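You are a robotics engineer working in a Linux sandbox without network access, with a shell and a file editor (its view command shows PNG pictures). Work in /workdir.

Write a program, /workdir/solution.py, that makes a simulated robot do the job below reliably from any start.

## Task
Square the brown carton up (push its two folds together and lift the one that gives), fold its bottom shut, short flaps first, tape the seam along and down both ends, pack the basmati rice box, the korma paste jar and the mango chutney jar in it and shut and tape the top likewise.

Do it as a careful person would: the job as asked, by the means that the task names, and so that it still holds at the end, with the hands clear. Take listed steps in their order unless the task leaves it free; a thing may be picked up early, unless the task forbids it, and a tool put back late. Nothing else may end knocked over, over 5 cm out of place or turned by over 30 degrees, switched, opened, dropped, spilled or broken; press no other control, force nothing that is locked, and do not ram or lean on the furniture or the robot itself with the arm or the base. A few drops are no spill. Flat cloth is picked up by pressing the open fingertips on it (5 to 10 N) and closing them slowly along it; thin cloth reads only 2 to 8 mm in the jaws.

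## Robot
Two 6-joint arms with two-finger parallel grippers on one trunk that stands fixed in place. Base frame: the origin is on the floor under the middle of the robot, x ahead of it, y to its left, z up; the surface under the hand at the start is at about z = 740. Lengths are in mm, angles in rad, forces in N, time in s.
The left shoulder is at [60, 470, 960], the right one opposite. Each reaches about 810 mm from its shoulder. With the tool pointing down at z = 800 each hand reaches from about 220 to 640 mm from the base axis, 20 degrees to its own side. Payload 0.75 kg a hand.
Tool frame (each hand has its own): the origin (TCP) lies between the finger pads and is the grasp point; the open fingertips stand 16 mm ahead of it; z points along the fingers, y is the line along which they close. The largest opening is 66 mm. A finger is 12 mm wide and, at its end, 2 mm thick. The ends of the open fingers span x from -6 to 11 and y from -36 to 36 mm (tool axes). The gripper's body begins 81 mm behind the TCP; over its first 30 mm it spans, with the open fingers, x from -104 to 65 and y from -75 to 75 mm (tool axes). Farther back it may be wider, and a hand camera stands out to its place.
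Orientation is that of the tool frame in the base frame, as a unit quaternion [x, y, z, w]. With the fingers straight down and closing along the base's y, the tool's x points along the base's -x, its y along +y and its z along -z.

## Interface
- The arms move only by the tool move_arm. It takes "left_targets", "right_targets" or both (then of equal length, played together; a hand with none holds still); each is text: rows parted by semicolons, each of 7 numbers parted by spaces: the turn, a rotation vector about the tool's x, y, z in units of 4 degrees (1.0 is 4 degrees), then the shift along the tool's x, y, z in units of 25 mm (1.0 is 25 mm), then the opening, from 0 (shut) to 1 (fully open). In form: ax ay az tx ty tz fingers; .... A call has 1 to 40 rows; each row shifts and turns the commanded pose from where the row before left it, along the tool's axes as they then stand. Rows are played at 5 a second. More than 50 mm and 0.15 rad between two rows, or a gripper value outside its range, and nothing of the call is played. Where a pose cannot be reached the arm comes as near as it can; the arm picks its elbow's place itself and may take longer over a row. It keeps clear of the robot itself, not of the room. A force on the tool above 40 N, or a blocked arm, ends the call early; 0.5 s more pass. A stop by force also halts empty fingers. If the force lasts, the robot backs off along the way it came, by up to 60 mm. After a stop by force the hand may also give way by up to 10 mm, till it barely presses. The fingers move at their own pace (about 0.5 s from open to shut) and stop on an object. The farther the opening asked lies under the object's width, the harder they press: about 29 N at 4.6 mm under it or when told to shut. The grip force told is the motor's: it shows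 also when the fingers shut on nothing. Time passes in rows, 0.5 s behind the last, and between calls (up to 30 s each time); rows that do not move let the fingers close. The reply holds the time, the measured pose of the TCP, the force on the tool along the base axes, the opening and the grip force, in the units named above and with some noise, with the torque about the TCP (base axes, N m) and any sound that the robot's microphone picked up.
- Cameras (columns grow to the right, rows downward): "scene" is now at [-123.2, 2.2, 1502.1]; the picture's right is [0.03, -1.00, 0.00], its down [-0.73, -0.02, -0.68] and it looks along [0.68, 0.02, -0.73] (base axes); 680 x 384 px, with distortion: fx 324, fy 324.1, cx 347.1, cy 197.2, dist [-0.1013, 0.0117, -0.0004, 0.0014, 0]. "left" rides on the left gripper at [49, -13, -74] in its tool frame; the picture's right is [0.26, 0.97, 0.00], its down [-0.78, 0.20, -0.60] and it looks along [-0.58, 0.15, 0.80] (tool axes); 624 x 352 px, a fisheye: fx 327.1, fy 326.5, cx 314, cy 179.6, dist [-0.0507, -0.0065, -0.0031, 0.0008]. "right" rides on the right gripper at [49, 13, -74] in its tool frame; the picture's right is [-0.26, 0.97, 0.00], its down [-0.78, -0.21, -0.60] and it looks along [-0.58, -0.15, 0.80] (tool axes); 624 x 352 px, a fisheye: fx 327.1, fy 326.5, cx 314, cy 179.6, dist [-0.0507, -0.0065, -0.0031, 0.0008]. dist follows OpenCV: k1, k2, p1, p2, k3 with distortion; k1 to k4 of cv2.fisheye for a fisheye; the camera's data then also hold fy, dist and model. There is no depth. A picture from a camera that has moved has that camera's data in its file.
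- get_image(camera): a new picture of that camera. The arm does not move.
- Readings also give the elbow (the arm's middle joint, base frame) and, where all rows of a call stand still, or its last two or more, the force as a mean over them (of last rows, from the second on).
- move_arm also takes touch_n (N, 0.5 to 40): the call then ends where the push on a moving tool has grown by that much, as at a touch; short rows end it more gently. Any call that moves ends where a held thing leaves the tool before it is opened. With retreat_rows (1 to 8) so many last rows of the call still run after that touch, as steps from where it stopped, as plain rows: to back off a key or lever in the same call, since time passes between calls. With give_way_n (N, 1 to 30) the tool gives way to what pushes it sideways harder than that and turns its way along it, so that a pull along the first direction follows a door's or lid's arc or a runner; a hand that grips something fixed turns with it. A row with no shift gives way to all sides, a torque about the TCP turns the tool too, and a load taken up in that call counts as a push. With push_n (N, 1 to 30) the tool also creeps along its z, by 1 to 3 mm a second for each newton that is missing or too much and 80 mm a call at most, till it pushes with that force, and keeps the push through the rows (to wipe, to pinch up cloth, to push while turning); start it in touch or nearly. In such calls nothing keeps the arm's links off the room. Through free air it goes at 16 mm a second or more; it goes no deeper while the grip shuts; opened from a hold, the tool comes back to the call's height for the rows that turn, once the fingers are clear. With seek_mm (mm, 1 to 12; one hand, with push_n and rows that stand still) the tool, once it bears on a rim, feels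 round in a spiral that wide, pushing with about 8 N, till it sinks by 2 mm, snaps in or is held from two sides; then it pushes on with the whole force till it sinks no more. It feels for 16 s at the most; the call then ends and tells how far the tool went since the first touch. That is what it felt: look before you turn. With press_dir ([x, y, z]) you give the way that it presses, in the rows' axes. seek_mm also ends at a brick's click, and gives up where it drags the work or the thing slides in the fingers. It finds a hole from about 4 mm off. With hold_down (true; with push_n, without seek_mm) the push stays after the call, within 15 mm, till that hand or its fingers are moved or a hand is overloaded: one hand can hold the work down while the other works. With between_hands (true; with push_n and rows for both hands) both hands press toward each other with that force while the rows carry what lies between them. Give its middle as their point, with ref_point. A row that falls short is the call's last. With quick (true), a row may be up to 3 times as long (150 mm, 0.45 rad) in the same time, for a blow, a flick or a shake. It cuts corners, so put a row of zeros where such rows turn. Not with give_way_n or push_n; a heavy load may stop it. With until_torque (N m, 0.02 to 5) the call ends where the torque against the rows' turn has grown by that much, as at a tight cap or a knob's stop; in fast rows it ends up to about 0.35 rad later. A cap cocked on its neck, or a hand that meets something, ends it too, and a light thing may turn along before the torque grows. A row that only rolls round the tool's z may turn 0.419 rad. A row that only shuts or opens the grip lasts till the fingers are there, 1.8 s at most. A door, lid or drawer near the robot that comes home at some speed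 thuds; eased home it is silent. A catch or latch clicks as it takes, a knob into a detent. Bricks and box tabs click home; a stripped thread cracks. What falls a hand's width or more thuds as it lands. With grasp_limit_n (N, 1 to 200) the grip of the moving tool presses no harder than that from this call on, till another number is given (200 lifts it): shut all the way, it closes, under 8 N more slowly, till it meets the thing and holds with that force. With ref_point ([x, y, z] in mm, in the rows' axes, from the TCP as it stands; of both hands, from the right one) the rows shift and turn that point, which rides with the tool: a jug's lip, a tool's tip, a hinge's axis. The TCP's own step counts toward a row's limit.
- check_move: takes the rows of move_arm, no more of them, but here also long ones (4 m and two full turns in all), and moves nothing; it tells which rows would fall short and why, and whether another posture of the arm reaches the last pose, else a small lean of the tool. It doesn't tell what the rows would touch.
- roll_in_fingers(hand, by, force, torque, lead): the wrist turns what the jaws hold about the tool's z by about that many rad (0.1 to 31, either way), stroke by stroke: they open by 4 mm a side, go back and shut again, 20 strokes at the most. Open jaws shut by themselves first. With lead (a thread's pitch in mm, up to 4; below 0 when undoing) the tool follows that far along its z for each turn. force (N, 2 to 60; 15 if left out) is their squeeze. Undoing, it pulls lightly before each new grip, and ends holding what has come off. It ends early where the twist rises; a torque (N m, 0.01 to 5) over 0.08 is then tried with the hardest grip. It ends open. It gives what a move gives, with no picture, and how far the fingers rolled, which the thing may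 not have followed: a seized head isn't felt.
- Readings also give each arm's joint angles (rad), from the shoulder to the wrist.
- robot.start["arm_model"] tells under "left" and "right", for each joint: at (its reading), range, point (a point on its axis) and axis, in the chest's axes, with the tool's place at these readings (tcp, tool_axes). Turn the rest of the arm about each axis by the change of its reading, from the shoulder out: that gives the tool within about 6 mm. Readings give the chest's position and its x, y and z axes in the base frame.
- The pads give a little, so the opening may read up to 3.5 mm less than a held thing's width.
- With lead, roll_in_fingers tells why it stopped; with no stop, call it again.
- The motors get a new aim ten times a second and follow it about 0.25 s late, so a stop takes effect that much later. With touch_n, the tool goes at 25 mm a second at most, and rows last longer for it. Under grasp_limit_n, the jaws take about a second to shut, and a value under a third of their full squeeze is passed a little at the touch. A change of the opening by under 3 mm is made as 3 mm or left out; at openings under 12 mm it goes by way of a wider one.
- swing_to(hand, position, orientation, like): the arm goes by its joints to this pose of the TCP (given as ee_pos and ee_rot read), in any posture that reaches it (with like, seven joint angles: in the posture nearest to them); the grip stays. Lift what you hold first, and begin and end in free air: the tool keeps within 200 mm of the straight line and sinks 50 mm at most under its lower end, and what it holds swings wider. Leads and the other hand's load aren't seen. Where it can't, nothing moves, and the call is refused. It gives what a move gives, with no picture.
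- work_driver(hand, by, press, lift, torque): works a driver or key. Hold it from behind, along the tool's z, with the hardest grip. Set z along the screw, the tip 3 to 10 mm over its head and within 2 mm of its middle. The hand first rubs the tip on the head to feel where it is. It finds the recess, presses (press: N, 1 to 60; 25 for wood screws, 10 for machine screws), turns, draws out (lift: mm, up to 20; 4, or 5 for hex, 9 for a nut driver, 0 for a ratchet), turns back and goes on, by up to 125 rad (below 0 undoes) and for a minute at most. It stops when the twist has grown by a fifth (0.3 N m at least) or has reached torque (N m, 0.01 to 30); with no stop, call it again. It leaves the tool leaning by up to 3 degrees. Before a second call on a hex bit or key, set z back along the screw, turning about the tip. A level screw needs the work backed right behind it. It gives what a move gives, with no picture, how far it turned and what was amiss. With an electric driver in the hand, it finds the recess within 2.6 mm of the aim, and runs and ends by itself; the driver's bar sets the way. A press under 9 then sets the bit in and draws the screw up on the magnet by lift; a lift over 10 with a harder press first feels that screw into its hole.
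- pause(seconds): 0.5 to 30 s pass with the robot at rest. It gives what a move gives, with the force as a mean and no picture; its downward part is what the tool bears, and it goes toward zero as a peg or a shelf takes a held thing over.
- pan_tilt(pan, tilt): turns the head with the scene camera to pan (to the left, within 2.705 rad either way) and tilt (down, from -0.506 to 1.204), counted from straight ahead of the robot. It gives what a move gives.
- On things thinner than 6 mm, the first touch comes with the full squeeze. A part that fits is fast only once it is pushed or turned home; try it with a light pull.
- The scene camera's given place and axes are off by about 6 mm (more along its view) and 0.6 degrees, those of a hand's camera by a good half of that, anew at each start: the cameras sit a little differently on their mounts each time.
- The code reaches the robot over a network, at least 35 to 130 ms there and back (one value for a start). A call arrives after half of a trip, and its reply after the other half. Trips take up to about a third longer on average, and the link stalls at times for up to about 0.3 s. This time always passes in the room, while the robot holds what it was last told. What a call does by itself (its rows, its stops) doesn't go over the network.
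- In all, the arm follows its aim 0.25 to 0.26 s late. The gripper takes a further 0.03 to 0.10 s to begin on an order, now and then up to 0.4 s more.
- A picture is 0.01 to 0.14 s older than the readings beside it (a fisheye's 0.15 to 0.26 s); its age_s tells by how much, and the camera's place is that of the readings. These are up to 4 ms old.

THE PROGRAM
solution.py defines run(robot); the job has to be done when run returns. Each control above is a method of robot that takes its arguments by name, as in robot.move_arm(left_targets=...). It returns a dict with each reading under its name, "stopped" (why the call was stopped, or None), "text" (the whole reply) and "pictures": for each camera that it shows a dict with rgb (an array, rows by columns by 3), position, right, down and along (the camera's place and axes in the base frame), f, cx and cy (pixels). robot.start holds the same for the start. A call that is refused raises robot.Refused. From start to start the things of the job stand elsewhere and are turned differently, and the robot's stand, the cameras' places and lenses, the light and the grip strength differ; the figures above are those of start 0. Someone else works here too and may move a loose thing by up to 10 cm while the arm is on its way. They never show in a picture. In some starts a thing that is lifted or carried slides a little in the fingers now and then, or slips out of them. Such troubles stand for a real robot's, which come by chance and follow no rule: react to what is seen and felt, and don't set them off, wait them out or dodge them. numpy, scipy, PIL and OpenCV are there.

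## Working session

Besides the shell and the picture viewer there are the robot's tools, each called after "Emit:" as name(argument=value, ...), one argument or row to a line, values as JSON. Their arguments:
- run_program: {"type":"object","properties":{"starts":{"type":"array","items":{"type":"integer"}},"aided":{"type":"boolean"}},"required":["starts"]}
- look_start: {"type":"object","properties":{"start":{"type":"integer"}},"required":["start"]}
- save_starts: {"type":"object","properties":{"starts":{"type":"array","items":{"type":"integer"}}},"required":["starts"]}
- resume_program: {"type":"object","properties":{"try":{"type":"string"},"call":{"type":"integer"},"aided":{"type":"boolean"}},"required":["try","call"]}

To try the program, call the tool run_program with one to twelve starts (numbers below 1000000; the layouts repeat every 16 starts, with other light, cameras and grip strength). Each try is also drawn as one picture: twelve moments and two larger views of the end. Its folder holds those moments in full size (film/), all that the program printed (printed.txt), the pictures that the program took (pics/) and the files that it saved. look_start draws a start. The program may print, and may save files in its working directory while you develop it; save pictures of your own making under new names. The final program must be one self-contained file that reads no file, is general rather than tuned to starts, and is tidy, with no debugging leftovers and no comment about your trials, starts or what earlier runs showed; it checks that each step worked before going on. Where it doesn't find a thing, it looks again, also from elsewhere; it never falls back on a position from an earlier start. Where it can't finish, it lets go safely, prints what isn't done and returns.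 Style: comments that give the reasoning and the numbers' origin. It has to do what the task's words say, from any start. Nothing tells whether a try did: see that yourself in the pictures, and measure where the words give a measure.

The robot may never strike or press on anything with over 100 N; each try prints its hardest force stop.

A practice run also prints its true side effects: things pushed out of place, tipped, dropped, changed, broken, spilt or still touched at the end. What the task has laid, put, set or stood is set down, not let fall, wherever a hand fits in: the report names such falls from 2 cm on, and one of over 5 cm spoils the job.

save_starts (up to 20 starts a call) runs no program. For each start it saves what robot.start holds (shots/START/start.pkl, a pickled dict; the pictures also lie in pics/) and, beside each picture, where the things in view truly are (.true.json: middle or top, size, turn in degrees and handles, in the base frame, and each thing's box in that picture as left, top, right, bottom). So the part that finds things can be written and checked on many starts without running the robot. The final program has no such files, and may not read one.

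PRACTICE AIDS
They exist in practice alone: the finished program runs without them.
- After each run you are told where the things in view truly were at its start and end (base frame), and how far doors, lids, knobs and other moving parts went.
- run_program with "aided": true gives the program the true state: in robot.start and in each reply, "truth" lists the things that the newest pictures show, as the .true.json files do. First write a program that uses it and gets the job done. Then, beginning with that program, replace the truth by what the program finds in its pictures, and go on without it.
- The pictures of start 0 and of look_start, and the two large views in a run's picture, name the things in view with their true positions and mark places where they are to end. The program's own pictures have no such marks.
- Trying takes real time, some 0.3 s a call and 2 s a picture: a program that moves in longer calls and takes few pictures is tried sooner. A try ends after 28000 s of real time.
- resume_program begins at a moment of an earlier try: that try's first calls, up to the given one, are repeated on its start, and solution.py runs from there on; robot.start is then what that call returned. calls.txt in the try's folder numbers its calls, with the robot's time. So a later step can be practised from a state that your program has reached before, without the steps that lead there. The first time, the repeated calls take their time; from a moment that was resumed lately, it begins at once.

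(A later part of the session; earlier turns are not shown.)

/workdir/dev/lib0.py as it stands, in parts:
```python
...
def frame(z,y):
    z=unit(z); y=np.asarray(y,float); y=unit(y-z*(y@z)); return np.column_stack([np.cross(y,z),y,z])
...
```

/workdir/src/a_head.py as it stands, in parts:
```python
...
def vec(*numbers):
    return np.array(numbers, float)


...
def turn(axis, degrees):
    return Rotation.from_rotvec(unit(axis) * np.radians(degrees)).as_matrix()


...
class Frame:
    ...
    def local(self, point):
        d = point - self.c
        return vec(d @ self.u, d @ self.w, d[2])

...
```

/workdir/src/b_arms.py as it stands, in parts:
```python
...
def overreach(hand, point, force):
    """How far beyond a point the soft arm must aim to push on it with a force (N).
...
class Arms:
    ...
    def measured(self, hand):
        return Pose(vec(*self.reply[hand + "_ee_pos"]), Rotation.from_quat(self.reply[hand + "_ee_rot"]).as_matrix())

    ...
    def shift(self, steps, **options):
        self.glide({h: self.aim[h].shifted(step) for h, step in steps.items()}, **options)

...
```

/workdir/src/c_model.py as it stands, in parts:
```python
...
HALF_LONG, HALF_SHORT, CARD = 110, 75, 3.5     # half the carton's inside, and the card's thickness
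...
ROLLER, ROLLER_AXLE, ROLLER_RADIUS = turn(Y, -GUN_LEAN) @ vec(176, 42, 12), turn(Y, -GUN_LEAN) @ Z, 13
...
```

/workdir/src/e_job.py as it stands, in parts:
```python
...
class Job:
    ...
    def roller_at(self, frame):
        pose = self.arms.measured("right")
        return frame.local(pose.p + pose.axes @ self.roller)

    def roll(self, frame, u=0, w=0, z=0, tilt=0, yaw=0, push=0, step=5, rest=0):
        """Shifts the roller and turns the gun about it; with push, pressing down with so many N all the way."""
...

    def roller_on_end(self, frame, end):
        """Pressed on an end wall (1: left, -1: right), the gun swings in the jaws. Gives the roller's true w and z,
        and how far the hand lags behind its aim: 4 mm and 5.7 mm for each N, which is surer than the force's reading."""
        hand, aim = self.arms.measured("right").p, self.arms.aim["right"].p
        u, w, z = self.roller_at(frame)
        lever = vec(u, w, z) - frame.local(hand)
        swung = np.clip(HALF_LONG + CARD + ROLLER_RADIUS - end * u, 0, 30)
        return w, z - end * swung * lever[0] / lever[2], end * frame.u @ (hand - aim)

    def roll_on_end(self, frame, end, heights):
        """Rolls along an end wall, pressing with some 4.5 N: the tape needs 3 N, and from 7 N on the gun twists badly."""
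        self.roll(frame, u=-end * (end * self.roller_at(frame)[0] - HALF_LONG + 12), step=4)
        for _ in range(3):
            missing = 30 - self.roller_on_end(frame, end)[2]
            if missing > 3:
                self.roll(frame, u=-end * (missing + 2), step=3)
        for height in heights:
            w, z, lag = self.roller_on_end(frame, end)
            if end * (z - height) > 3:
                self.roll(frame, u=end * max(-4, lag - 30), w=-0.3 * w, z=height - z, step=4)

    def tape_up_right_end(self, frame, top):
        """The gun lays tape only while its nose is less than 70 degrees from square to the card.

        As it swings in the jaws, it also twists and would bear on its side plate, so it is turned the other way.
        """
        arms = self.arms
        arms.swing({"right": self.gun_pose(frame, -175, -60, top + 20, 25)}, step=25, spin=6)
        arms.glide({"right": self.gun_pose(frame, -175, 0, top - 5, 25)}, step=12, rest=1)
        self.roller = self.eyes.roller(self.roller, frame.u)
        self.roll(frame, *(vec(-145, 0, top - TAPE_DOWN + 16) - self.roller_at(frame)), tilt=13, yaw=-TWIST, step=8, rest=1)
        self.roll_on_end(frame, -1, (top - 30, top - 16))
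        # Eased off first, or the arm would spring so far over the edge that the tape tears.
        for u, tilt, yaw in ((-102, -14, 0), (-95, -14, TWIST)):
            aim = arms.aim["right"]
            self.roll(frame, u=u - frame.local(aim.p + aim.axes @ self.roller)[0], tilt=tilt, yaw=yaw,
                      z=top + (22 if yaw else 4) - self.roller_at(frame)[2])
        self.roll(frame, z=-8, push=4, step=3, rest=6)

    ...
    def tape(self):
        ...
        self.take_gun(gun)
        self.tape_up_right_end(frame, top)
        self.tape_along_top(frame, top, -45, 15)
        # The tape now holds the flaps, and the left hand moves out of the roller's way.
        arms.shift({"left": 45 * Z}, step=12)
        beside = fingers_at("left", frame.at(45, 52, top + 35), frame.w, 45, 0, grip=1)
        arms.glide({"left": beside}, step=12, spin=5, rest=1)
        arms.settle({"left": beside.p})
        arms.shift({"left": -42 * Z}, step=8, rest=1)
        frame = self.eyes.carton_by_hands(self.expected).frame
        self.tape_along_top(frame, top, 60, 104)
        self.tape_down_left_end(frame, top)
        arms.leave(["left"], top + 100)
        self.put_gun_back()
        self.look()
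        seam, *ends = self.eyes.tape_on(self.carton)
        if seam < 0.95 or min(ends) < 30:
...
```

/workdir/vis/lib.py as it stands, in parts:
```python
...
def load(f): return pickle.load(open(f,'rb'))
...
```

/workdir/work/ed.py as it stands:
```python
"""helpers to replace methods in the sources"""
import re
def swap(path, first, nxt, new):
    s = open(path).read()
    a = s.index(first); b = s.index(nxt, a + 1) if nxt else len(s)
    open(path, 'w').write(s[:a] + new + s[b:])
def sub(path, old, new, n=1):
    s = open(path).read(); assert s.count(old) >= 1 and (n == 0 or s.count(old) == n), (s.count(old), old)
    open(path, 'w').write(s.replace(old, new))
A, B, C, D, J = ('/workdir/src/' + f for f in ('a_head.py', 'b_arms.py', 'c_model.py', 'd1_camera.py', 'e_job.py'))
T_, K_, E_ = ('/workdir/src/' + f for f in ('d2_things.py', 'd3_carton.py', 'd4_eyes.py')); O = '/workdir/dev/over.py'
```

```bash
cd /workdir && cat src/b_arms.py src/c_model.py
```

```text
# ------------------------------------------------------------------------------------------------
# The arms
# ------------------------------------------------------------------------------------------------

# Sizes from robot.start["arm_model"]. The upper arm is cranked by 60 mm over its 300 mm.
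SHOULDER = {h: vec(60, 470 * SIDE[h], 960) for h in HANDS}
UPPER_ARM, FOREARM, WRIST_TO_TCP = 305.9, 300.0, 199.7
CRANK = np.degrees(np.arctan2(60, 300))
JOINT_LOW = vec(-172, -102, 4, -172, -103, -173)
JOINT_HIGH = vec(172, 69.5, 176, 172, 124, 173)
# From shoulder to wrist. A straighter arm magnifies its joints' friction till the robot stops it for force.
STRETCH, FULL_STRETCH = 575, 597
TIP = 16             # the fingertips stand this far ahead of the TCP
OPENING = 66
DOWN = tool_axes(-Z, Y)


class Pose(namedtuple("Pose", "p axes grip", defaults=[None])):
    """The TCP's place, the tool's axes and the opening (0 to 1; None leaves it as it is)."""

    def shifted(self, step):
        return self._replace(p=self.p + step)

    def turned(self, axis, degrees, pivot=np.zeros(3)):
        """Turned about a point that is given in the tool's axes."""
        axes = turn(axis, degrees) @ self.axes
        return Pose(self.p + (self.axes - axes) @ pivot, axes, self.grip)

    def gripping(self, grip):
        return self._replace(grip=grip)


# Straight ahead of each shoulder the arms hide nothing of the work from the head's camera.
HOME = {h: Pose(vec(300, 470 * SIDE[h], 1060), DOWN) for h in HANDS}


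def stretch(hand, pose):
    return norm(pose.p - WRIST_TO_TCP * pose.axes[:, 2] - SHOULDER[hand])


def joints_for(hand, pose):
    """Waist, shoulder, elbow, roll, pitch and twist for a pose, with the elbow up; None if too far."""
    d = pose.p - WRIST_TO_TCP * pose.axes[:, 2] - SHOULDER[hand]
    length = norm(d)
    if length > FULL_STRETCH:
        return None
    ahead = unit(level(d))
    side = np.cross(Z, ahead)
    rise = np.arctan2(d[2], d @ ahead) + np.arccos(
        (UPPER_ARM ** 2 + length ** 2 - FOREARM ** 2) / (2 * UPPER_ARM * length))
    fore = unit(d - UPPER_ARM * (ahead * np.cos(rise) + Z * np.sin(rise)))
    shoulder = 90 - np.degrees(rise) - CRANK
    elbow = 90 - np.degrees(np.arctan2(fore[2], fore @ ahead)) - shoulder
    _, y, z = pose.axes.T
    up = np.cross(fore, side)
    roll = np.arctan2(z @ side, -(z @ up))
    hinge = side * np.cos(roll) + up * np.sin(roll)
    pitch = np.arccos(np.clip(fore @ z, -1, 1))
    twist = np.arctan2(np.cross(hinge, y) @ z, hinge @ y)
    return vec(bearing(ahead), shoulder, elbow, *np.degrees([roll, pitch, twist]))


def pose_for(hand, joints):
    waist, shoulder, elbow, roll, pitch, twist = joints
    ahead, side = heading(waist), heading(waist + 90)
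    upper = ahead * sin(shoulder + CRANK) + Z * cos(shoulder + CRANK)
    fore = ahead * sin(shoulder + elbow) + Z * cos(shoulder + elbow)
    up = np.cross(fore, side)
    z = fore * cos(pitch) + (side * sin(roll) - up * cos(roll)) * sin(pitch)
    hinge = side * cos(roll) + up * sin(roll)
    y = hinge * cos(twist) + np.cross(z, hinge) * sin(twist)
    return Pose(SHOULDER[hand] + UPPER_ARM * upper + FOREARM * fore + WRIST_TO_TCP * z, tool_axes(z, y))


def within_reach(hand, pose, axis=None, limit=STRETCH, pivot=np.zeros(3)):
    """The pose, leaned (about the given axis, else toward the shoulder) till the arm reaches it."""
    if axis is None:
        axis = np.cross(pose.axes[:, 2], SHOULDER[hand] - pose.p)
    for degrees in range(60):
        leaned = min((pose.turned(axis, sign * degrees, pivot) for sign in (1, -1)),
                     key=lambda option: stretch(hand, option))
        if stretch(hand, leaned) <= limit and joints_for(hand, leaned)[1] <= 66:
            return leaned
    raise Setback(f"the {hand} hand cannot reach {pose.p.round()}")


def either_way(hand, pose, twist):
    """The jaws grip alike after half a turn: the way round that leaves the last joint nearer to twist."""
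    def miss(option):
        return abs(joints_for(hand, within_reach(hand, option))[5] - twist)
    return min((pose, pose._replace(axes=pose.axes @ turn(Z, 180))), key=miss)


def fingers_at(hand, tip, outward, lean, camera, grip=0):
    """Fingertips at a point, the wrist leaned outward, the hand's camera turned from there by so many degrees."""
    x = turn(Z, camera) @ outward
    axes = turn(np.cross(Z, outward), lean) @ tool_axes(-Z, np.cross(-Z, x))
    return within_reach(hand, Pose(tip - TIP * axes[:, 2], axes, grip))


def overreach(hand, point, force):
    """How far beyond a point the soft arm must aim to push on it with a force (N).

    The waist gives about 0.75 degrees per N m and shoulder and elbow a third of that; along the
    arm only the wrist gives.
    """
    out = level(point - SHOULDER[hand])
    lever = out @ out / 1000
    ahead = unit(out)
    side = np.cross(Z, ahead)
    return (side * (force @ side) * (0.013 * lever + 0.3) + ahead * (force @ ahead) * 0.3
            + Z * force[2] * (0.0045 * lever + 0.2))


class Arms:
    """Moves the arms by absolute poses. The robot takes steps from its last aim, so that is kept here."""

    def __init__(self, robot):
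        self.robot, self.reply = robot, robot.start
        self.aim = {h: self.measured(h).gripping(min(1, self.width(h) / OPENING)) for h in HANDS}

    def call(self, control, **arguments):
        try:
            reply = getattr(self.robot, control)(**arguments)
        except self.robot.Refused as refusal:
            raise Setback(f"{control} was refused: {refusal}") from None
        if "left_ee_pos" in reply:
            self.reply = reply
        return reply

    def measured(self, hand):
        return Pose(vec(*self.reply[hand + "_ee_pos"]), Rotation.from_quat(self.reply[hand + "_ee_rot"]).as_matrix())

    def width(self, hand):
        return self.reply[hand + "_width"]

    def holds(self, hand):
        return self.aim[hand].grip == 0 and self.width(hand) > 1.5

    def force(self, hand):
        return vec(*self.reply[hand + "_contact_force"])

    def play(self, paths, **options):
        """Plays a pose a row for each hand. A call that ends early is a setback."""
        for hand, path in paths.items():
            joints = [joints_for(hand, pose) for pose in path]
            if any(q is None or (q < JOINT_LOW).any() or (q > JOINT_HIGH).any() for q in joints):
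                raise Setback(f"the {hand} arm cannot follow its way to {path[-1].p.round()}")
        for first in range(0, max(map(len, paths.values())), 40):
            rows = {}
            for hand, path in paths.items():
                lines = []
                for pose in path[first:first + 40]:
                    last = self.aim[hand]
                    pose = pose.gripping(last.grip if pose.grip is None else pose.grip)
                    spin = np.degrees(Rotation.from_matrix(last.axes.T @ pose.axes).as_rotvec()) / 4
                    shift = last.axes.T @ (pose.p - last.p) / 25
                    lines.append(" ".join(f"{n:.4f}" for n in (*spin, *shift, pose.grip)))
                    self.aim[hand] = pose
                rows[hand + "_targets"] = ";".join(lines)
            reply = self.call("move_arm", **rows, **options)
            if reply["stopped"] or "out of reach" in reply["text"] or "clear of" in reply["text"]:
                for hand in paths:
                    self.aim[hand] = self.measured(hand).gripping(self.aim[hand].grip)
                why = reply["stopped"] or "an arm fell short of its way"
                raise Slip(why) if "left the tool" in why else Setback(why)

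    def glide(self, ways, step=30, spin=6, rest=0, **options):
        """Straight lines through each hand's pose or poses, the hands abreast, at most step mm and spin degrees a row."""
        ways = {h: [way] if isinstance(way, Pose) else way for h, way in ways.items()}
        paths = {h: [self.aim[h]] for h in ways}
        for goals in zip(*ways.values()):
            legs = [(paths[h][-1], goal) for h, goal in zip(ways, goals)]
            count = int(np.ceil(max(max(norm(b.p - a.p) / step, angle_between(a.axes, b.axes) / spin, 1)
                                    for a, b in legs)))
            for hand, (a, b) in zip(ways, legs):
                swing = Rotation.from_matrix(a.axes.T @ b.axes).as_rotvec()
                paths[hand] += [Pose(a.p + (b.p - a.p) * t, a.axes @ Rotation.from_rotvec(swing * t).as_matrix(), b.grip)
                                for t in np.arange(1, count + 1) / count]
        self.play({h: path[1:] + path[-1:] * rest for h, path in paths.items()}, **options)

    def shift(self, steps, **options):
        self.glide({h: self.aim[h].shifted(step) for h, step in steps.items()}, **options)

    def raised(self, hand, height):
        """The hand's aim, straight up to at least this height, leaned if the arm needs that."""
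        return within_reach(hand, self.aim[hand].shifted(Z * max(0, height - self.aim[hand].p[2])))

    def grip(self, openings):
        """Four still rows let the fingers get there."""
        self.glide({h: self.aim[h].gripping(opening) for h, opening in openings.items()}, rest=3)

    def let_go(self, openings):
        """Takes the sideways strain out of the arms first, or they would spring off and take a light thing along."""
        self.glide({h: [self.aim[h].shifted(level(self.measured(h).p - self.aim[h].p)).gripping(grip)
                        for grip in (self.aim[h].grip, opening)] for h, opening in openings.items()}, rest=3)

    def swing(self, goals, step=42, spin=8):
        """Through free air by the joints, which takes a long turn of the tool the way round that the wrist allows."""
        ends = {h: (joints_for(h, self.aim[h]), joints_for(h, goal)) for h, goal in goals.items()}
        if any(q is None for pair in ends.values() for q in pair):
            raise Setback("a pose is out of reach")
        count = 1
        while True:
            paths = {h: [pose_for(h, a + (b - a) * t).gripping(goals[h].grip) for t in np.linspace(0, 1, count + 1)]
                     for h, (a, b) in ends.items()}
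            if all(norm(b.p - a.p) < step and angle_between(a.axes, b.axes) < spin
                   for path in paths.values() for a, b in zip(path, path[1:])):
                return self.play({h: path[1:] for h, path in paths.items()})
            count += 1 + count // 6

    def put_at(self, hand, pose):
        """The robot's own joint move. Its aim is absolute, so it also mends ours after stops and pushes."""
        waist, shoulder, elbow, roll, pitch, twist = np.radians(joints_for(hand, pose))
        sign = -SIDE[hand]
        self.call("swing_to", hand=hand, position=pose.p.tolist(),
                  orientation=Rotation.from_matrix(pose.axes).as_quat().tolist(),
                  like=[float(q) for q in (sign * waist, shoulder, 0, elbow, sign * roll, pitch, sign * twist)])
        self.aim[hand] = pose.gripping(self.aim[hand].grip)

    def settle(self, points, weights=(1, 1, 0), within=5):
        """Weight and friction leave the tool off its aim: move the aim by the miss. Friction swallows less than 5 mm."""
        for _ in range(2):
            misses = {h: (point - self.measured(h).p) * weights for h, point in points.items()}
            misses = {h: miss for h, miss in misses.items() if norm(miss) > within}
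            if not misses:
                return
            self.shift(misses, step=8, rest=1)

    def set_down(self, heights):
        """Lowers hands, expected to meet the table at those readings, till they stop following their aim."""
        self.shift({h: Z * min(0, z + 9 - self.measured(h).p[2]) for h, z in heights.items()}, step=8, rest=1)
        sinking = list(heights)
        free = {h: self.force(h)[2] for h in heights}
        for _ in range(11):
            before = {h: self.measured(h).p[2] for h in sinking}
            self.shift({h: -4 * Z for h in sinking}, rest=1)
            borne = {h: self.force(h)[2] - max(free[h], 4) for h in sinking}
            # Well above the table, a hand that stands still is more likely held by its joints' friction.
            sinking = [h for h in sinking if (borne[h] < 14 if before[h] > heights[h] + 13
                                              else borne[h] < 5 and before[h] - self.measured(h).p[2] > 1.5)]
            if not sinking:
                return
        raise Setback(f"the {sinking[0]} hand does not come down where the table should be")

    @staticmethod
    def aside(hand, pose, height):
        """A pose over the work and nearer to the hand's shoulder, where the tool can turn clear of the other hand."""
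        p = pose.p + 110 * unit(level(SHOULDER[hand] - pose.p))
        return within_reach(hand, pose._replace(p=vec(p[0], p[1], max(p[2], height))))

    def come(self, goals, height):
        """From home to poses over the work, whose highest part the fingertips clear at the given height."""
        self.swing({h: self.aside(h, goal, height) for h, goal in goals.items()})
        self.glide({h: [within_reach(h, goal.shifted(Z * max(0, height - goal.p[2]))), goal]
                    for h, goal in goals.items()}, step=25, rest=1)

    def leave(self, hands, height):
        """Straight up to the given height, aside and home."""
        ways = {}
        for hand in hands:
            over = self.raised(hand, height)
            ways[hand] = [over, self.aside(hand, over, height)]
        self.glide(ways, step=20)
        for hand in hands:
            self.put_at(hand, HOME[hand])


# ------------------------------------------------------------------------------------------------
# The things of the job, as measured
# ------------------------------------------------------------------------------------------------

HALF_LONG, HALF_SHORT, CARD = 110, 75, 3.5     # half the carton's inside, and the card's thickness
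HALF_WALL, FLAP = 51, 76
SHORT_DROP = 4                                 # the short flaps hinge one card's thickness under the long ones
LYING, BOTTOM_UP, ON_SIDE, UPRIGHT = "lying", "bottom up", "on its side", "upright"
# Height of the upper long flaps' hinges: on its open top flaps, and on its shut bottom.
HINGE = {BOTTOM_UP: TABLE + 177, UPRIGHT: TABLE + 105}


class Carton(namedtuple("Carton", "stance frame shear flaps")):
    """Shear is the angle at the left fold: 2 when flat, 90 when square.

    Flaps are the bottom's left, right, front and back, then the top's: 0 in line with the wall,
    90 shut. The frame is at the middle of the lowest wall when lying, else at the carton's middle.
    """


Good = namedtuple("Good", "p yaw")
RICE, KORMA, MANGO = "rice box", "korma jar", "mango jar"
GOODS = (RICE, KORMA, MANGO)
RICE_HALF, JAR_RADIUS, LID_RADIUS, GOOD_TOP = (52.5, 23), 27, 22, TABLE + 66


def discs(name, middle, yaw):
    """Middles of the jar-sized discs that cover a thing: the rice box counts as three in a row."""
    return [middle + along * heading(yaw) for along in ((-32, 0, 32) if name == RICE else (0,))]


# The tape gun lies on its side; in its frame, w runs from the handle toward the roller.
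HANDLE_U, HANDLE_W, HANDLE_HALF, HANDLE_TOP = -17, (-156, -30), 11, TABLE + 44
ROLL = (10, 38)                                # (u, w) of the roll's axle
# The right hand holds the handle with its fingers leaned toward the roller, which is then here in the tool's axes.
GUN_LEAN = 45
ROLLER, ROLLER_AXLE, ROLLER_RADIUS = turn(Y, -GUN_LEAN) @ vec(176, 42, 12), turn(Y, -GUN_LEAN) @ Z, 13
TWIST = 7                                      # of the gun in the jaws, pressed on a wall
TAPE_DOWN = 52                                 # the roller's way down each end; the tape reaches some 15 mm farther
```

```bash
cd /workdir && grep -n "def tape_on" -A32 src/d*.py | cut -c1-190; ls runs/118_start35/p | tr '\n' ' ' | cut -c1-900; cat work/pk.py
```

```text
src/d4_eyes.py:95:    def tape_on(self, carton):
src/d4_eyes.py-96-        """The share of the seam under tape, and its lengths down both ends; the right hand looks behind the carton."""
src/d4_eyes.py-97-        view = self.view()
src/d4_eyes.py-98-        behind = Pose(carton.frame.at(-205, -15, HINGE[carton.stance] + 60), turn(Z, carton.frame.psi + 90) @ DOWN, 1)
src/d4_eyes.py-99-        self.arms.swing({"right": within_reach("right", behind)})
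src/d4_eyes.py-100-        far = tape_down(self.view("right"), carton, -1)
src/d4_eyes.py-101-        self.arms.put_at("right", HOME["right"])
src/d4_eyes.py-102-        return tape_along(view, carton), tape_down(view, carton, 1), far
120.true 120s.pkl 123.true 123s.pkl 130.true 130s.pkl 131s.pkl 134.true 134s.pkl 137.true 137s.pkl 140r.pkl 147s.pkl 149s.pkl 150s.pkl 152s.pkl 154s.pkl 156s.pkl 158s.pkl 160s.pkl 162s.pkl 164s.pkl 166s.pkl 168s.pkl 170s.pkl 171s.pkl 173s.pkl 175s.pkl 177s.pkl 179s.pkl 181s.pkl 182.true 182s.pkl 183s.pkl 185s.pkl 187s.pkl 189s.pkl 191s.pkl 193s.pkl 195s.pkl 196s.pkl 198s.pkl 200s.pkl 202s.pkl 204s.pkl 206s.pkl 208s.pkl 210s.pkl 212s.pkl 214s.pkl 216s.pkl 218s.pkl 231.true 231s.pkl 232s.pkl 234r.pkl 236.true 236s.pkl 
# pk.py out scale cols files... : montage of pickled pictures
import sys,pickle,numpy as np,cv2
out,sc,cols=sys.argv[1],float(sys.argv[2]),int(sys.argv[3]); ims=[]
for f in sys.argv[4:]:
    crop=None
    if ':' in f: f,c=f.split(':'); crop=list(map(int,c.split(',')))
    a=pickle.load(open(f,'rb'))[0]['rgb']
    if crop: a=a[crop[1]:crop[3],crop[0]:crop[2]]
    a=cv2.resize(np.ascontiguousarray(a),None,fx=sc,fy=sc,interpolation=cv2.INTER_CUBIC); cv2.putText(a,f.replace('runs/','')[-24:],(2,12),0,.4,(255,255,0),1); ims.append(a)
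h=max(a.shape[0] for a in ims); w=max(a.shape[1] for a in ims); rows=-(-len(ims)//cols)
M=np.zeros((h*rows,w*cols,3),np.uint8)
for i,a in enumerate(ims): M[i//cols*h:i//cols*h+a.shape[0],i%cols*w:i%cols*w+a.shape[1]]=a
cv2.imwrite(out,M[...,::-1])
```

View /workdir/runs/118_start35/film.png

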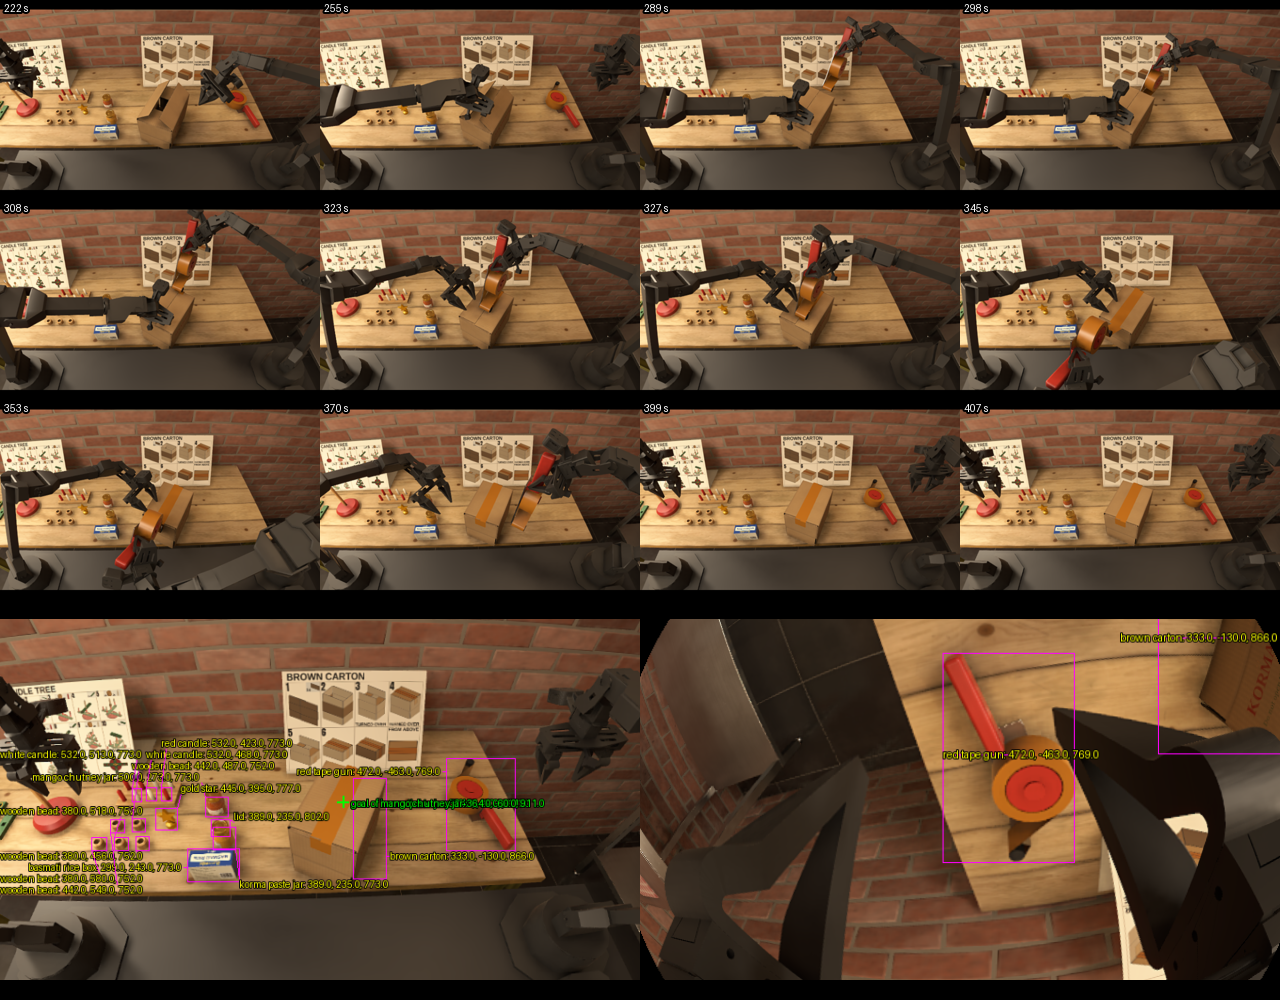

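```bash
cd /workdir && R=runs/118_start35/p; python3 work/pk.py work/a.png 1.7 4 $(for n in 185 198 200 202 204 206 208 231; do echo $R/${n}s.pkl:220,140,440,384; done); ./tl 117_start35 | tail -16
```

```text
 [199] e[-12 4 -13] F[-8 16 -6] w22.0 | est [127 1 -16] true [137 0 -21]
 [201] e[-18 5 -11] F[-7 16 -4] w22.6 | est [121 1 -16] true [136 -2 -26] RIP
 [203] e[-20 6 -10] F[-7 16 -5] w23.4 | est [115 0 -15] true [139 -2 -32]
 [205] e[-24 8 -9] F[-9 15 -4] w23.4 | est [115 1 -15] true [137 -3 -31]
 >>[207] heard: snap
 [207] e[-25 8 8] F[-9 8 5] w23.5 | est [113 7 -14] true [136 3 -31]
 [209] e[-14 4 7] F[-4 3 1] w23.3 | est [102 3 -51] true [127 2 -68]
 [211] e[-18 5 1] F[-6 7 -2] w23.3 | est [102 2 -53] true [127 2 -69]
 [213] e[3 -3 0] F[3 -10 -4] w23.3 | est [113 2 -51] true [136 0 -67]
 [215] e[-2 -1 -16] F[-2 5 -10] w23.3 | est [136 -1 -57] true [161 -5 -72]
 [217] e[0 -1 -16] F[-2 3 -10] w23.3 | est [159 -2 -47] true [186 -4 -60]
 [219] e[-2 0 -17] F[0 4 -9] w22.6 | est [187 -2 -32] true [207 -6 -43]
 [221] e[-1 1 -17] F[-1 5 -10] w22.6 | est [215 -2 -13] true [235 -6 -22]
 [225] e[0 4 -12] F[3 6 0] w22.1 | est [64 -149 67] true [70 -158 54]
 [244] tape_on 0.1s: (np.float64(1.0), 48, 34)
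== enough @ 245
```

View /workdir/work/a.png

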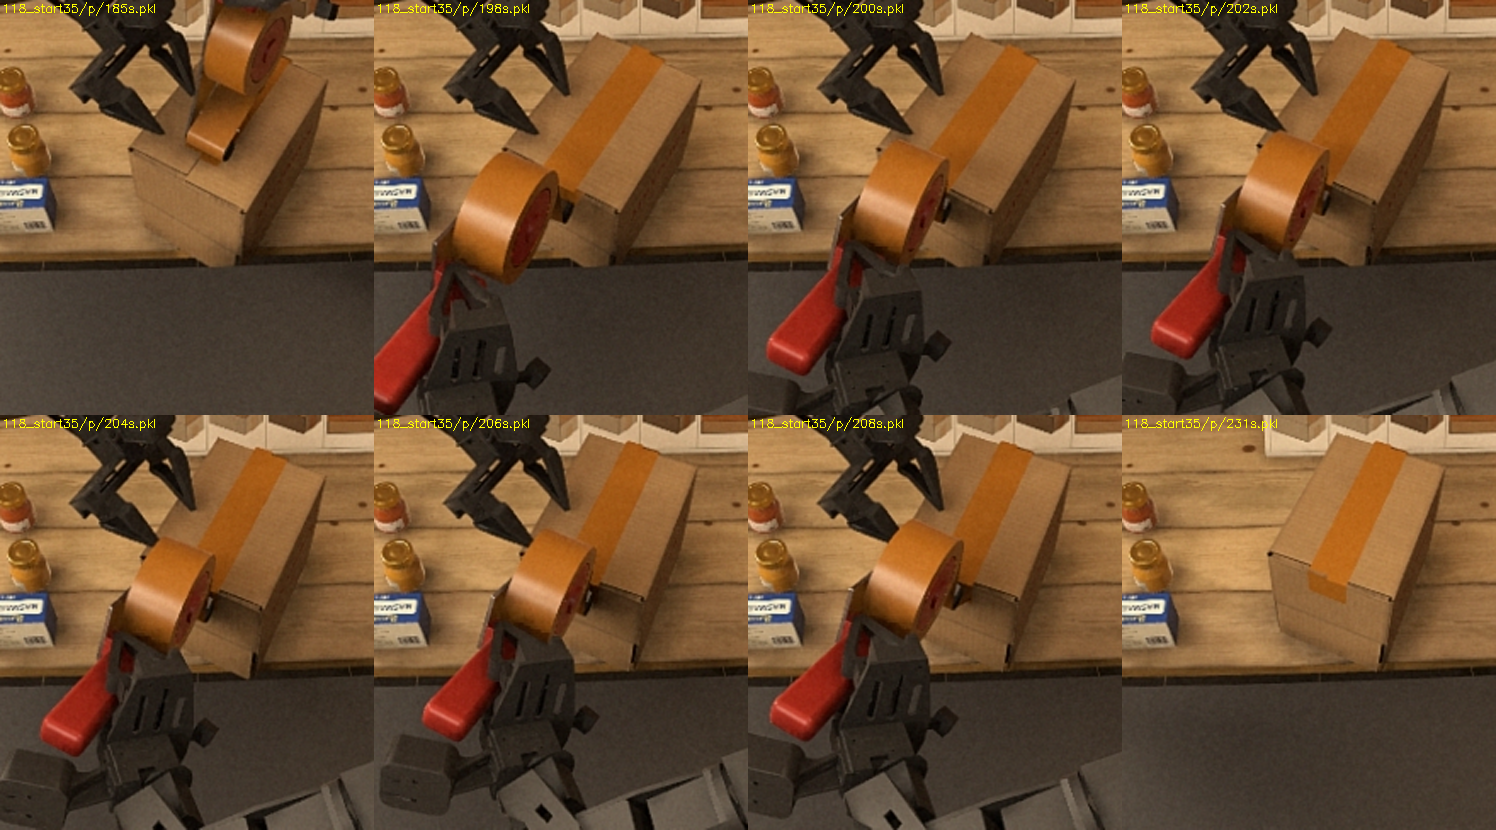

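```bash
cd /workdir && R=runs/118_start35/p; python3 work/pk.py work/a.png 2.2 2 $R/140r.pkl:150,0,500,352 $R/231s.pkl:450,130,570,260 >/dev/null; python3 - <<'E'
import pickle,cv2,numpy as np
R='runs/118_start35/p/'
ims=[]
for f,c,s in (('140r',(100,0,560,352),1.7),('231s',(455,130,565,260),4.6),('196s',(230,240,380,384),4.15)):
    a=pickle.load(open(R+f+'.pkl','rb'))[0]['rgb'][c[1]:c[3],c[0]:c[2]]
    a=cv2.resize(np.ascontiguousarray(a),None,fx=s,fy=s,interpolation=cv2.INTER_CUBIC); ims.append(a[:596])
cv2.imwrite('work/a.png',np.hstack(ims)[...,::-1])
E
grep -n "true" dev/over.py | cut -c1-200 | head -30
```

```text
38:    return f'est {(j.roller_at(f) - top).round().astype(int)}' + (f' true {(f.local(true_roller(TRUTH, m.axes)) - top).round().astype(int)}' if 'red tape gun' in FRESH else '') + ' RIP' * r['text']
40:    try: c = true_carton(TRUTH, FRESH, JOB[0].carton)
43:def true_carton(T, fresh, guess=None):
69:def true_gun(T):
71:def true_roller(T, axes):
91:    t = true_carton(TRUTH, FRESH, guess) if TRUTH else None
93:    pickle.dump((t.stance, t.frame.c, t.frame.psi, t.shear, t.flaps, NOTE['tilt'], NOTE['z']), open(f'p/{N[0]:03d}.true', 'wb'))
95:    return f"{tell(c)} | err {d} {dpsi:.1f} true {t.stance if t.stance != c.stance else ''} sh {t.shear:.0f} {np.round(t.flaps).astype(int)} tilt {NOTE['tilt']:.0f}" + (' EYE-OFF' if bad else '')
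99:    t = true_gun(TRUTH) if 'red tape gun' in TRUTH else None
103:    return f'{G @ r} guess {G @ guess} at {f.local(m.p + m.axes @ r)}' + (f' true {f.local(true_roller(TRUTH, m.axes))}' if 'red tape gun' in FRESH else '')
```

View /workdir/work/a.png

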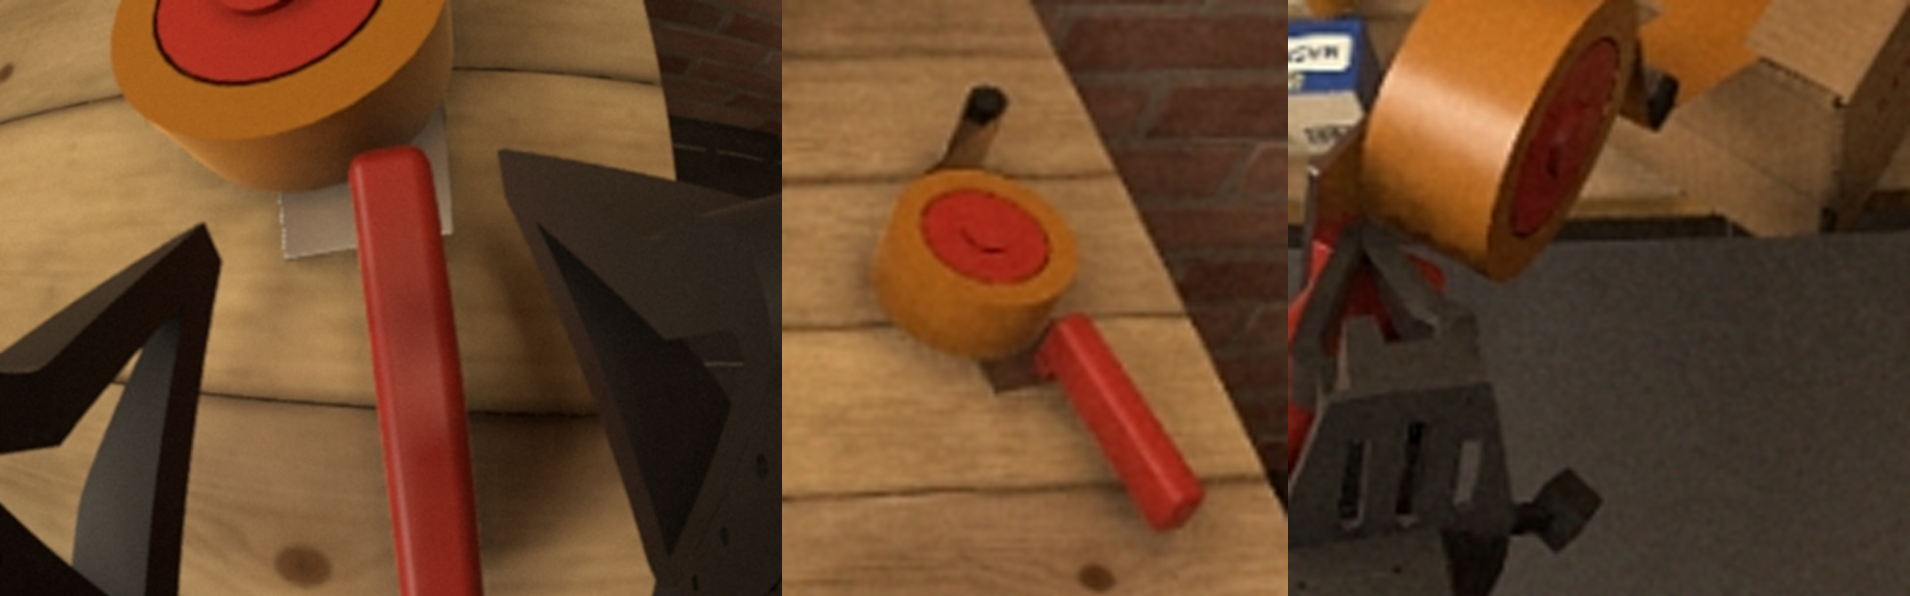

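```bash
cd /workdir && grep -E "^ *\[(12[5-9]|13[0-3]|17[6-9]|18[0-1])\]" runs/118_start35/log.txt | cut -c1-150; sed -n 69,76p dev/over.py | cut -c1-260
```

```text
  [125] l [232   4 898] e[-23  -4 -10] F[-8 -2  3] w0.0 | r [ 451 -133  888] e[ 20 -26 -20] F[22  2 -4] w0.0 | (339,-61) 61 t0 bbf=48 fbf=48 lw=87
  [126] l [219  31 894] e[  0   1 -14] F[  2 -12  -3] w0.0 | r [ 462 -131  901] e[-4 -1 -7] F[-12  -6   0] w0.0 | (337,-51) 58 t0 bbf=48 fbf=48 lw=87
  [127] l [ 182  131 1012] e[ 0 -2 -6] F[ 3 -8  1] w0.0 | r [ 382 -200 1006] e[ -1   0 -11] F[10  4  0] w0.0 | (337,-51) 58 t0 bbf=48 fbf=48 lw=87
  [128] l [ 299  470 1052] e[117 337  35] F[ 1  0 -5] w0.0 | 
  [129] r [ 302 -468 1056] e[ -80 -268   40] F[7 1 2] w0.0 | 
   [130] carton 0.9s: bottom up [338.2 -51.4] psi 58.6 sh 90 flaps [90 90 48 48  0  0  0  0] | err [-1.7  0. ] -0.1 true  sh 87 [89 89 48 48 -1 -1  1 
   [131] gun 0.1s: [ 451.7 -477.9] 10 err [-2.3 -6.9] 0
  [132] l [ 224   96 1010] e[-2  5 -9] F[-3  8 -1] w65.7 | (337,-51) 58 t0 bbf=48 fbf=48 lw=87
  [133] l [ 269   -7 1002] e[-1  2 -6] F[-1  4  2] w65.7 | (337,-51) 58 t0 bbf=48 fbf=48 lw=87
  [176] l [270  -5 948] e[  0   4 -23] F[ 1  0 -6] w43.9 | est [17  4  8] true [24  1 16]
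  [178] l [331  28 956] e[ -3   2 -10] F[-9  9 -2] w65.9 | est [17  4  8] true [24  1 16]
  [180] l [334  20 936] e[ 1 -5 12] F[ 3 -3 16] w65.9 | est [17  4  8] true [26  0 15]
def true_gun(T):
    g = T['red tape gun']; return Frame(g['centre'], g['yaw'])
def true_roller(T, axes):
    g = T['red tape gun']; C = vec(*g['centre']); e = unit(C - g['handles'][0]); up = -(axes @ turn(Y, -GUN_LEAN))[:, 2]
    gz = unit(up - e * (e @ up)); gx = turn(gz, -10.36) @ e
    return C + 138 * gx - 55 * np.cross(gz, gx)
def after(cls, name, report, what=None):
    old = getattr(cls, name)
```

```bash
cd /workdir && python3 - <<'E'
exec(open('/workdir/work/ed.py').read())
swap(J,'    def roller_on_end(','    def tape_up_right_end(','''    def roller_on_end(self, frame, end):
        """Pressed on an end wall (1: left, -1: right), the gun swings in the jaws.

        Gives the roller's true w and z, and how much farther the hand must aim to press with 5 N: the tape
        needs 3 N, and at 7 N the gun twists or the carton slides. The hand's lag behind its aim, less 4 mm
        for friction, is a surer gauge of that than the force's reading.
        """
        hand, aim = self.arms.measured("right").p, self.arms.aim["right"].p
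        lag = end * frame.u @ (hand - aim) - 4
        u, w, z = self.roller_at(frame)
        lever = vec(u, w, z) - frame.local(hand)
        swung = np.clip(HALF_LONG + CARD + ROLLER_RADIUS - end * u, 0, max(0, 0.75 * lag))
        return w, z - end * swung * lever[0] / lever[2], frame.u @ overreach("right", hand, 5 * frame.u) - lag

    def roll_on_end(self, frame, end, heights):
        """Presses the roller on an end wall and rolls it to each height in turn."""
        gap = end * self.roller_at(frame)[0] - HALF_LONG - CARD - ROLLER_RADIUS
        self.roll(frame, u=-end * (gap + self.roller_on_end(frame, end)[2]), step=4)
        for _ in range(2):
            missing = self.roller_on_end(frame, end)[2]
            if missing > 2:
                self.roll(frame, u=-end * (missing + 3), step=3)
        for height in heights:
            w, z, missing = self.roller_on_end(frame, end)
            if end * (z - height) > 3:
                self.roll(frame, u=-end * min(4, missing), w=-0.3 * w, z=height - z, step=4)

''')
sub(J,'arms.shift({"left": -42 * Z}, step=8, rest=1)','arms.shift({"left": -47 * Z}, step=8, rest=1)')
E
./bld from=111_start35@119,111_start33@506,111_start38@137 last=22 stop=tip_over loud=tape:2 patience=0
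```

```text
(no output)
```

Emit:
resume_program(
  try="111_start35",
  call=119,
  aided=true,
)

```text
start 35: the program ran to its end; ended at 404 s after 113 calls; force stops 0; side effects: none; picture: runs/119_start35/film.png
truly, at the start (base frame, mm): brown carton middle [445.0, -55.0, 742.0], turned -90.0 degrees; basmati rice box middle [561.0, 149.0, 773.0], turned 129.0 degrees; brown carton inside top [400.0, -55.0, 818.0], turned -90.0 degrees; korma paste jar middle [395.0, 218.0, 773.0], turned 142.0 degrees; mango chutney jar middle [500.0, 273.0, 773.0], turned -144.0 degrees; lid middle [395.0, 218.0, 802.0], turned 142.0 degrees; lid middle [500.0, 273.0, 802.0], turned -144.0 degrees; brown carton front bottom flap middle [356.0, -55.0, 742.0], turned to 0.0 degrees (shut 90.0, open 0.0); brown carton left bottom flap middle [360.0, -20.0, 748.0], turned to 0.0 degrees (shut 90.0, open 0.0); brown carton back bottom flap middle [356.0, -205.0, 751.0], turned to 0.0 degrees (shut 90.0, open 0.0); gold star middle [445.0, 395.0, 777.0], turned -90.0 degrees; brown carton left wall middle [445.0, -20.0, 748.0], turned to 2.0 degrees (shut 90.0, open 0.0); brown carton back wall middle [445.0, -205.0, 751.0], turned to 178.0 degrees (shut 90.0, open 0.0); wooden bead middle [380.0, 456.0, 752.0], turned 90.0 degrees; red candle middle [532.0, 423.0, 773.0], turned 90.0 degrees; brown carton left top flap middle [530.0, -20.0, 748.0], turned to 0.0 degrees (shut 90.0, open 0.0)
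truly, at the end (base frame, mm): brown carton middle [293.0, -111.0, 866.0], turned -32.0 degrees; basmati rice box middle [299.0, 243.0, 773.0], turned 92.0 degrees; brown carton inside top [334.0, -47.0, 911.0], turned -32.0 degrees; korma paste jar middle [389.0, 235.0, 773.0], turned 157.0 degrees; mango chutney jar middle [500.0, 273.0, 773.0], turned -144.0 degrees; wooden bead middle [380.0, 456.0, 752.0], turned 90.0 degrees; wooden bead middle [380.0, 518.0, 752.0], turned 90.0 degrees; gold star middle [445.0, 395.0, 777.0], turned -90.0 degrees; wooden bead middle [380.0, 580.0, 752.0], turned 90.0 degrees; wooden bead middle [442.0, 487.0, 752.0], turned 90.0 degrees; red tape gun middle [460.0, -464.0, 769.0], turned 11.0 degrees; wooden bead middle [442.0, 549.0, 752.0], turned 90.0 degrees; lid middle [389.0, 235.0, 802.0], turned 157.0 degrees; white candle middle [532.0, 468.0, 773.0], turned 90.0 degrees; white candle middle [532.0, 513.0, 773.0], turned 90.0 degrees; red candle middle [532.0, 423.0, 773.0], turned 90.0 degrees
truly, parts that move: brown carton front bottom flap turns from 90 (shut) to 0 (open) degrees: 0 at the start, 0 to 90.3 on the way, 90.2 at the end; brown carton left bottom flap turns from 90 (shut) to 0 (open) degrees: 0 at the start, 0 to 90.1 on the way, 90 at the end; brown carton back bottom flap turns from 90 (shut) to 0 (open) degrees: 0 at the start, 0 to 90.3 on the way, 90.3 at the end; brown carton left wall turns from 90 (shut) to 0 (open) degrees: 2 at the start, 2 to 90.7 on the way, 87.4 at the end; brown carton back wall turns from 90 (shut) to 0 (open) degrees: 178 at the start, 89.3 to 178 on the way, 92.6 at the end; brown carton left top flap turns from 90 (shut) to 0 (open) degrees: 0 at the start, -0.9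 to 0 on the way, -0.8 at the end; brown carton right bottom flap turns from 90 (shut) to 0 (open) degrees: 87.5 at the start, 87.5 to 90 on the way, 90 at the end; brown carton right wall turns from 90 (shut) to 0 (open) degrees: 90.7 at the start, 87.4 to 90.7 on the way, 87.4 at the end
```

Emit:
resume_program(
  try="111_start33",
  call=506,
  aided=true,
)

```text
start 33: the program ran to its end; ended at 1152 s after 62 calls; force stops 2, the hardest at 40 N; side effects: kit carton back top is still touched; kit gun is still touched; kit carton front top is still touched; picture: runs/120_start33/film.png
truly, at the start (base frame, mm): brown carton middle [393.0, -140.0, 742.0], turned -100.0 degrees; basmati rice box middle [548.0, 122.0, 773.0], turned -7.0 degrees; brown carton inside top [349.0, -133.0, 818.0], turned -100.0 degrees; korma paste jar middle [419.0, 52.0, 773.0], turned 98.0 degrees; mango chutney jar middle [389.0, 157.0, 773.0], turned 29.0 degrees; lid middle [389.0, 157.0, 802.0], turned 29.0 degrees; lid middle [419.0, 52.0, 802.0], turned 98.0 degrees; brown carton left bottom flap middle [315.0, -92.0, 748.0], turned to 0.0 degrees (shut 90.0, open 0.0); brown carton front bottom flap middle [305.0, -126.0, 742.0], turned to 0.0 degrees (shut 90.0, open 0.0); brown carton left wall middle [399.0, -106.0, 748.0], turned to 2.0 degrees (shut 90.0, open 0.0); brown carton back bottom flap middle [280.0, -273.0, 751.0], turned to 0.0 degrees (shut 90.0, open 0.0); brown carton left top flap middle [482.0, -120.0, 748.0], turned to 0.0 degrees (shut 90.0, open 0.0); brown carton back wall middle [368.0, -288.0, 751.0], turned to 178.0 degrees (shut 90.0, open 0.0); brown carton front top flap middle [480.0, -155.0, 742.0],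 turned to 0.0 degrees (shut 90.0, open 0.0); gold star middle [395.0, 345.0, 777.0], turned -90.0 degrees; brown carton back top flap middle [455.0, -303.0, 751.0], turned to 0.0 degrees (shut 90.0, open 0.0)
truly, at the end (base frame, mm): brown carton middle [428.0, 36.0, 792.0], turned -66.0 degrees; basmati rice box middle [327.0, 85.0, 780.0], turned -156.0 degrees; brown carton inside top [358.0, 4.0, 748.0], turned -66.0 degrees; korma paste jar middle [320.0, -3.0, 776.0], turned -4.0 degrees; mango chutney jar middle [382.0, 26.0, 776.0], turned 97.0 degrees; brown carton back top flap middle [320.0, -13.0, 859.0], turned to 65.1 degrees (shut 90.0, open 0.0); brown carton left top flap middle [328.0, 71.0, 840.0], turned to 88.0 degrees (shut 90.0, open 0.0); red tape gun middle [392.0, -100.0, 968.0], turned 91.0 degrees; brown carton front top flap middle [407.0, 26.0, 873.0], turned to 38.6 degrees (shut 90.0, open 0.0); lid middle [320.0, -3.0, 806.0], turned -4.0 degrees; lid middle [382.0, 26.0, 806.0], turned 97.0 degrees; brown carton back wall middle [288.0, -28.0, 792.0], turned to 90.3 degrees (shut 90.0, open 0.0); brown carton right top flap middle [389.0, -66.0, 826.0], turned to 110.8 degrees (shut 90.0, open 0.0); brown carton left wall middle [313.0, 106.0, 792.0], turned to 89.7 degrees (shut 90.0, open 0.0); brown carton left bottom flap middle [328.0, 71.0, 745.0], turned to 89.7 degrees (shut 90.0, open 0.0); brown carton back bottom flap middle [323.0, -12.0, 742.0], turned to 90.0 degrees (shut 90.0, open 0.0)
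truly, parts that move: brown carton left bottom flap turns from 90 (shut) to 0 (open) degrees: 0 at the start, -0.1 to 149.4 on the way, 89.7 at the end; brown carton front bottom flap turns from 90 (shut) to 0 (open) degrees: 0 at the start, -1.9 to 90.3 on the way, 90 at the end; brown carton left wall turns from 90 (shut) to 0 (open) degrees: 2 at the start, 2 to 134.4 on the way, 89.7 at the end; brown carton back bottom flap turns from 90 (shut) to 0 (open) degrees: 0 at the start, -4 to 90.3 on the way, 90 at the end; brown carton left top flap turns from 90 (shut) to 0 (open) degrees: 0 at the start, -77.1 to 110.6 on the way, 88 at the end; brown carton back wall turns from 90 (shut) to 0 (open) degrees: 178 at the start, 45.6 to 178 on the way, 90.3 at the end; brown carton front top flap turns from 90 (shut) to 0 (open) degrees: 0 at the start, -71 to 90.3 on the way, 38.6 at the end; brown carton back top flap turns from 90 (shut) to 0 (open) degrees: 0 at the start, -79.4 to 90.5 on the way, 65.1 at the end
```

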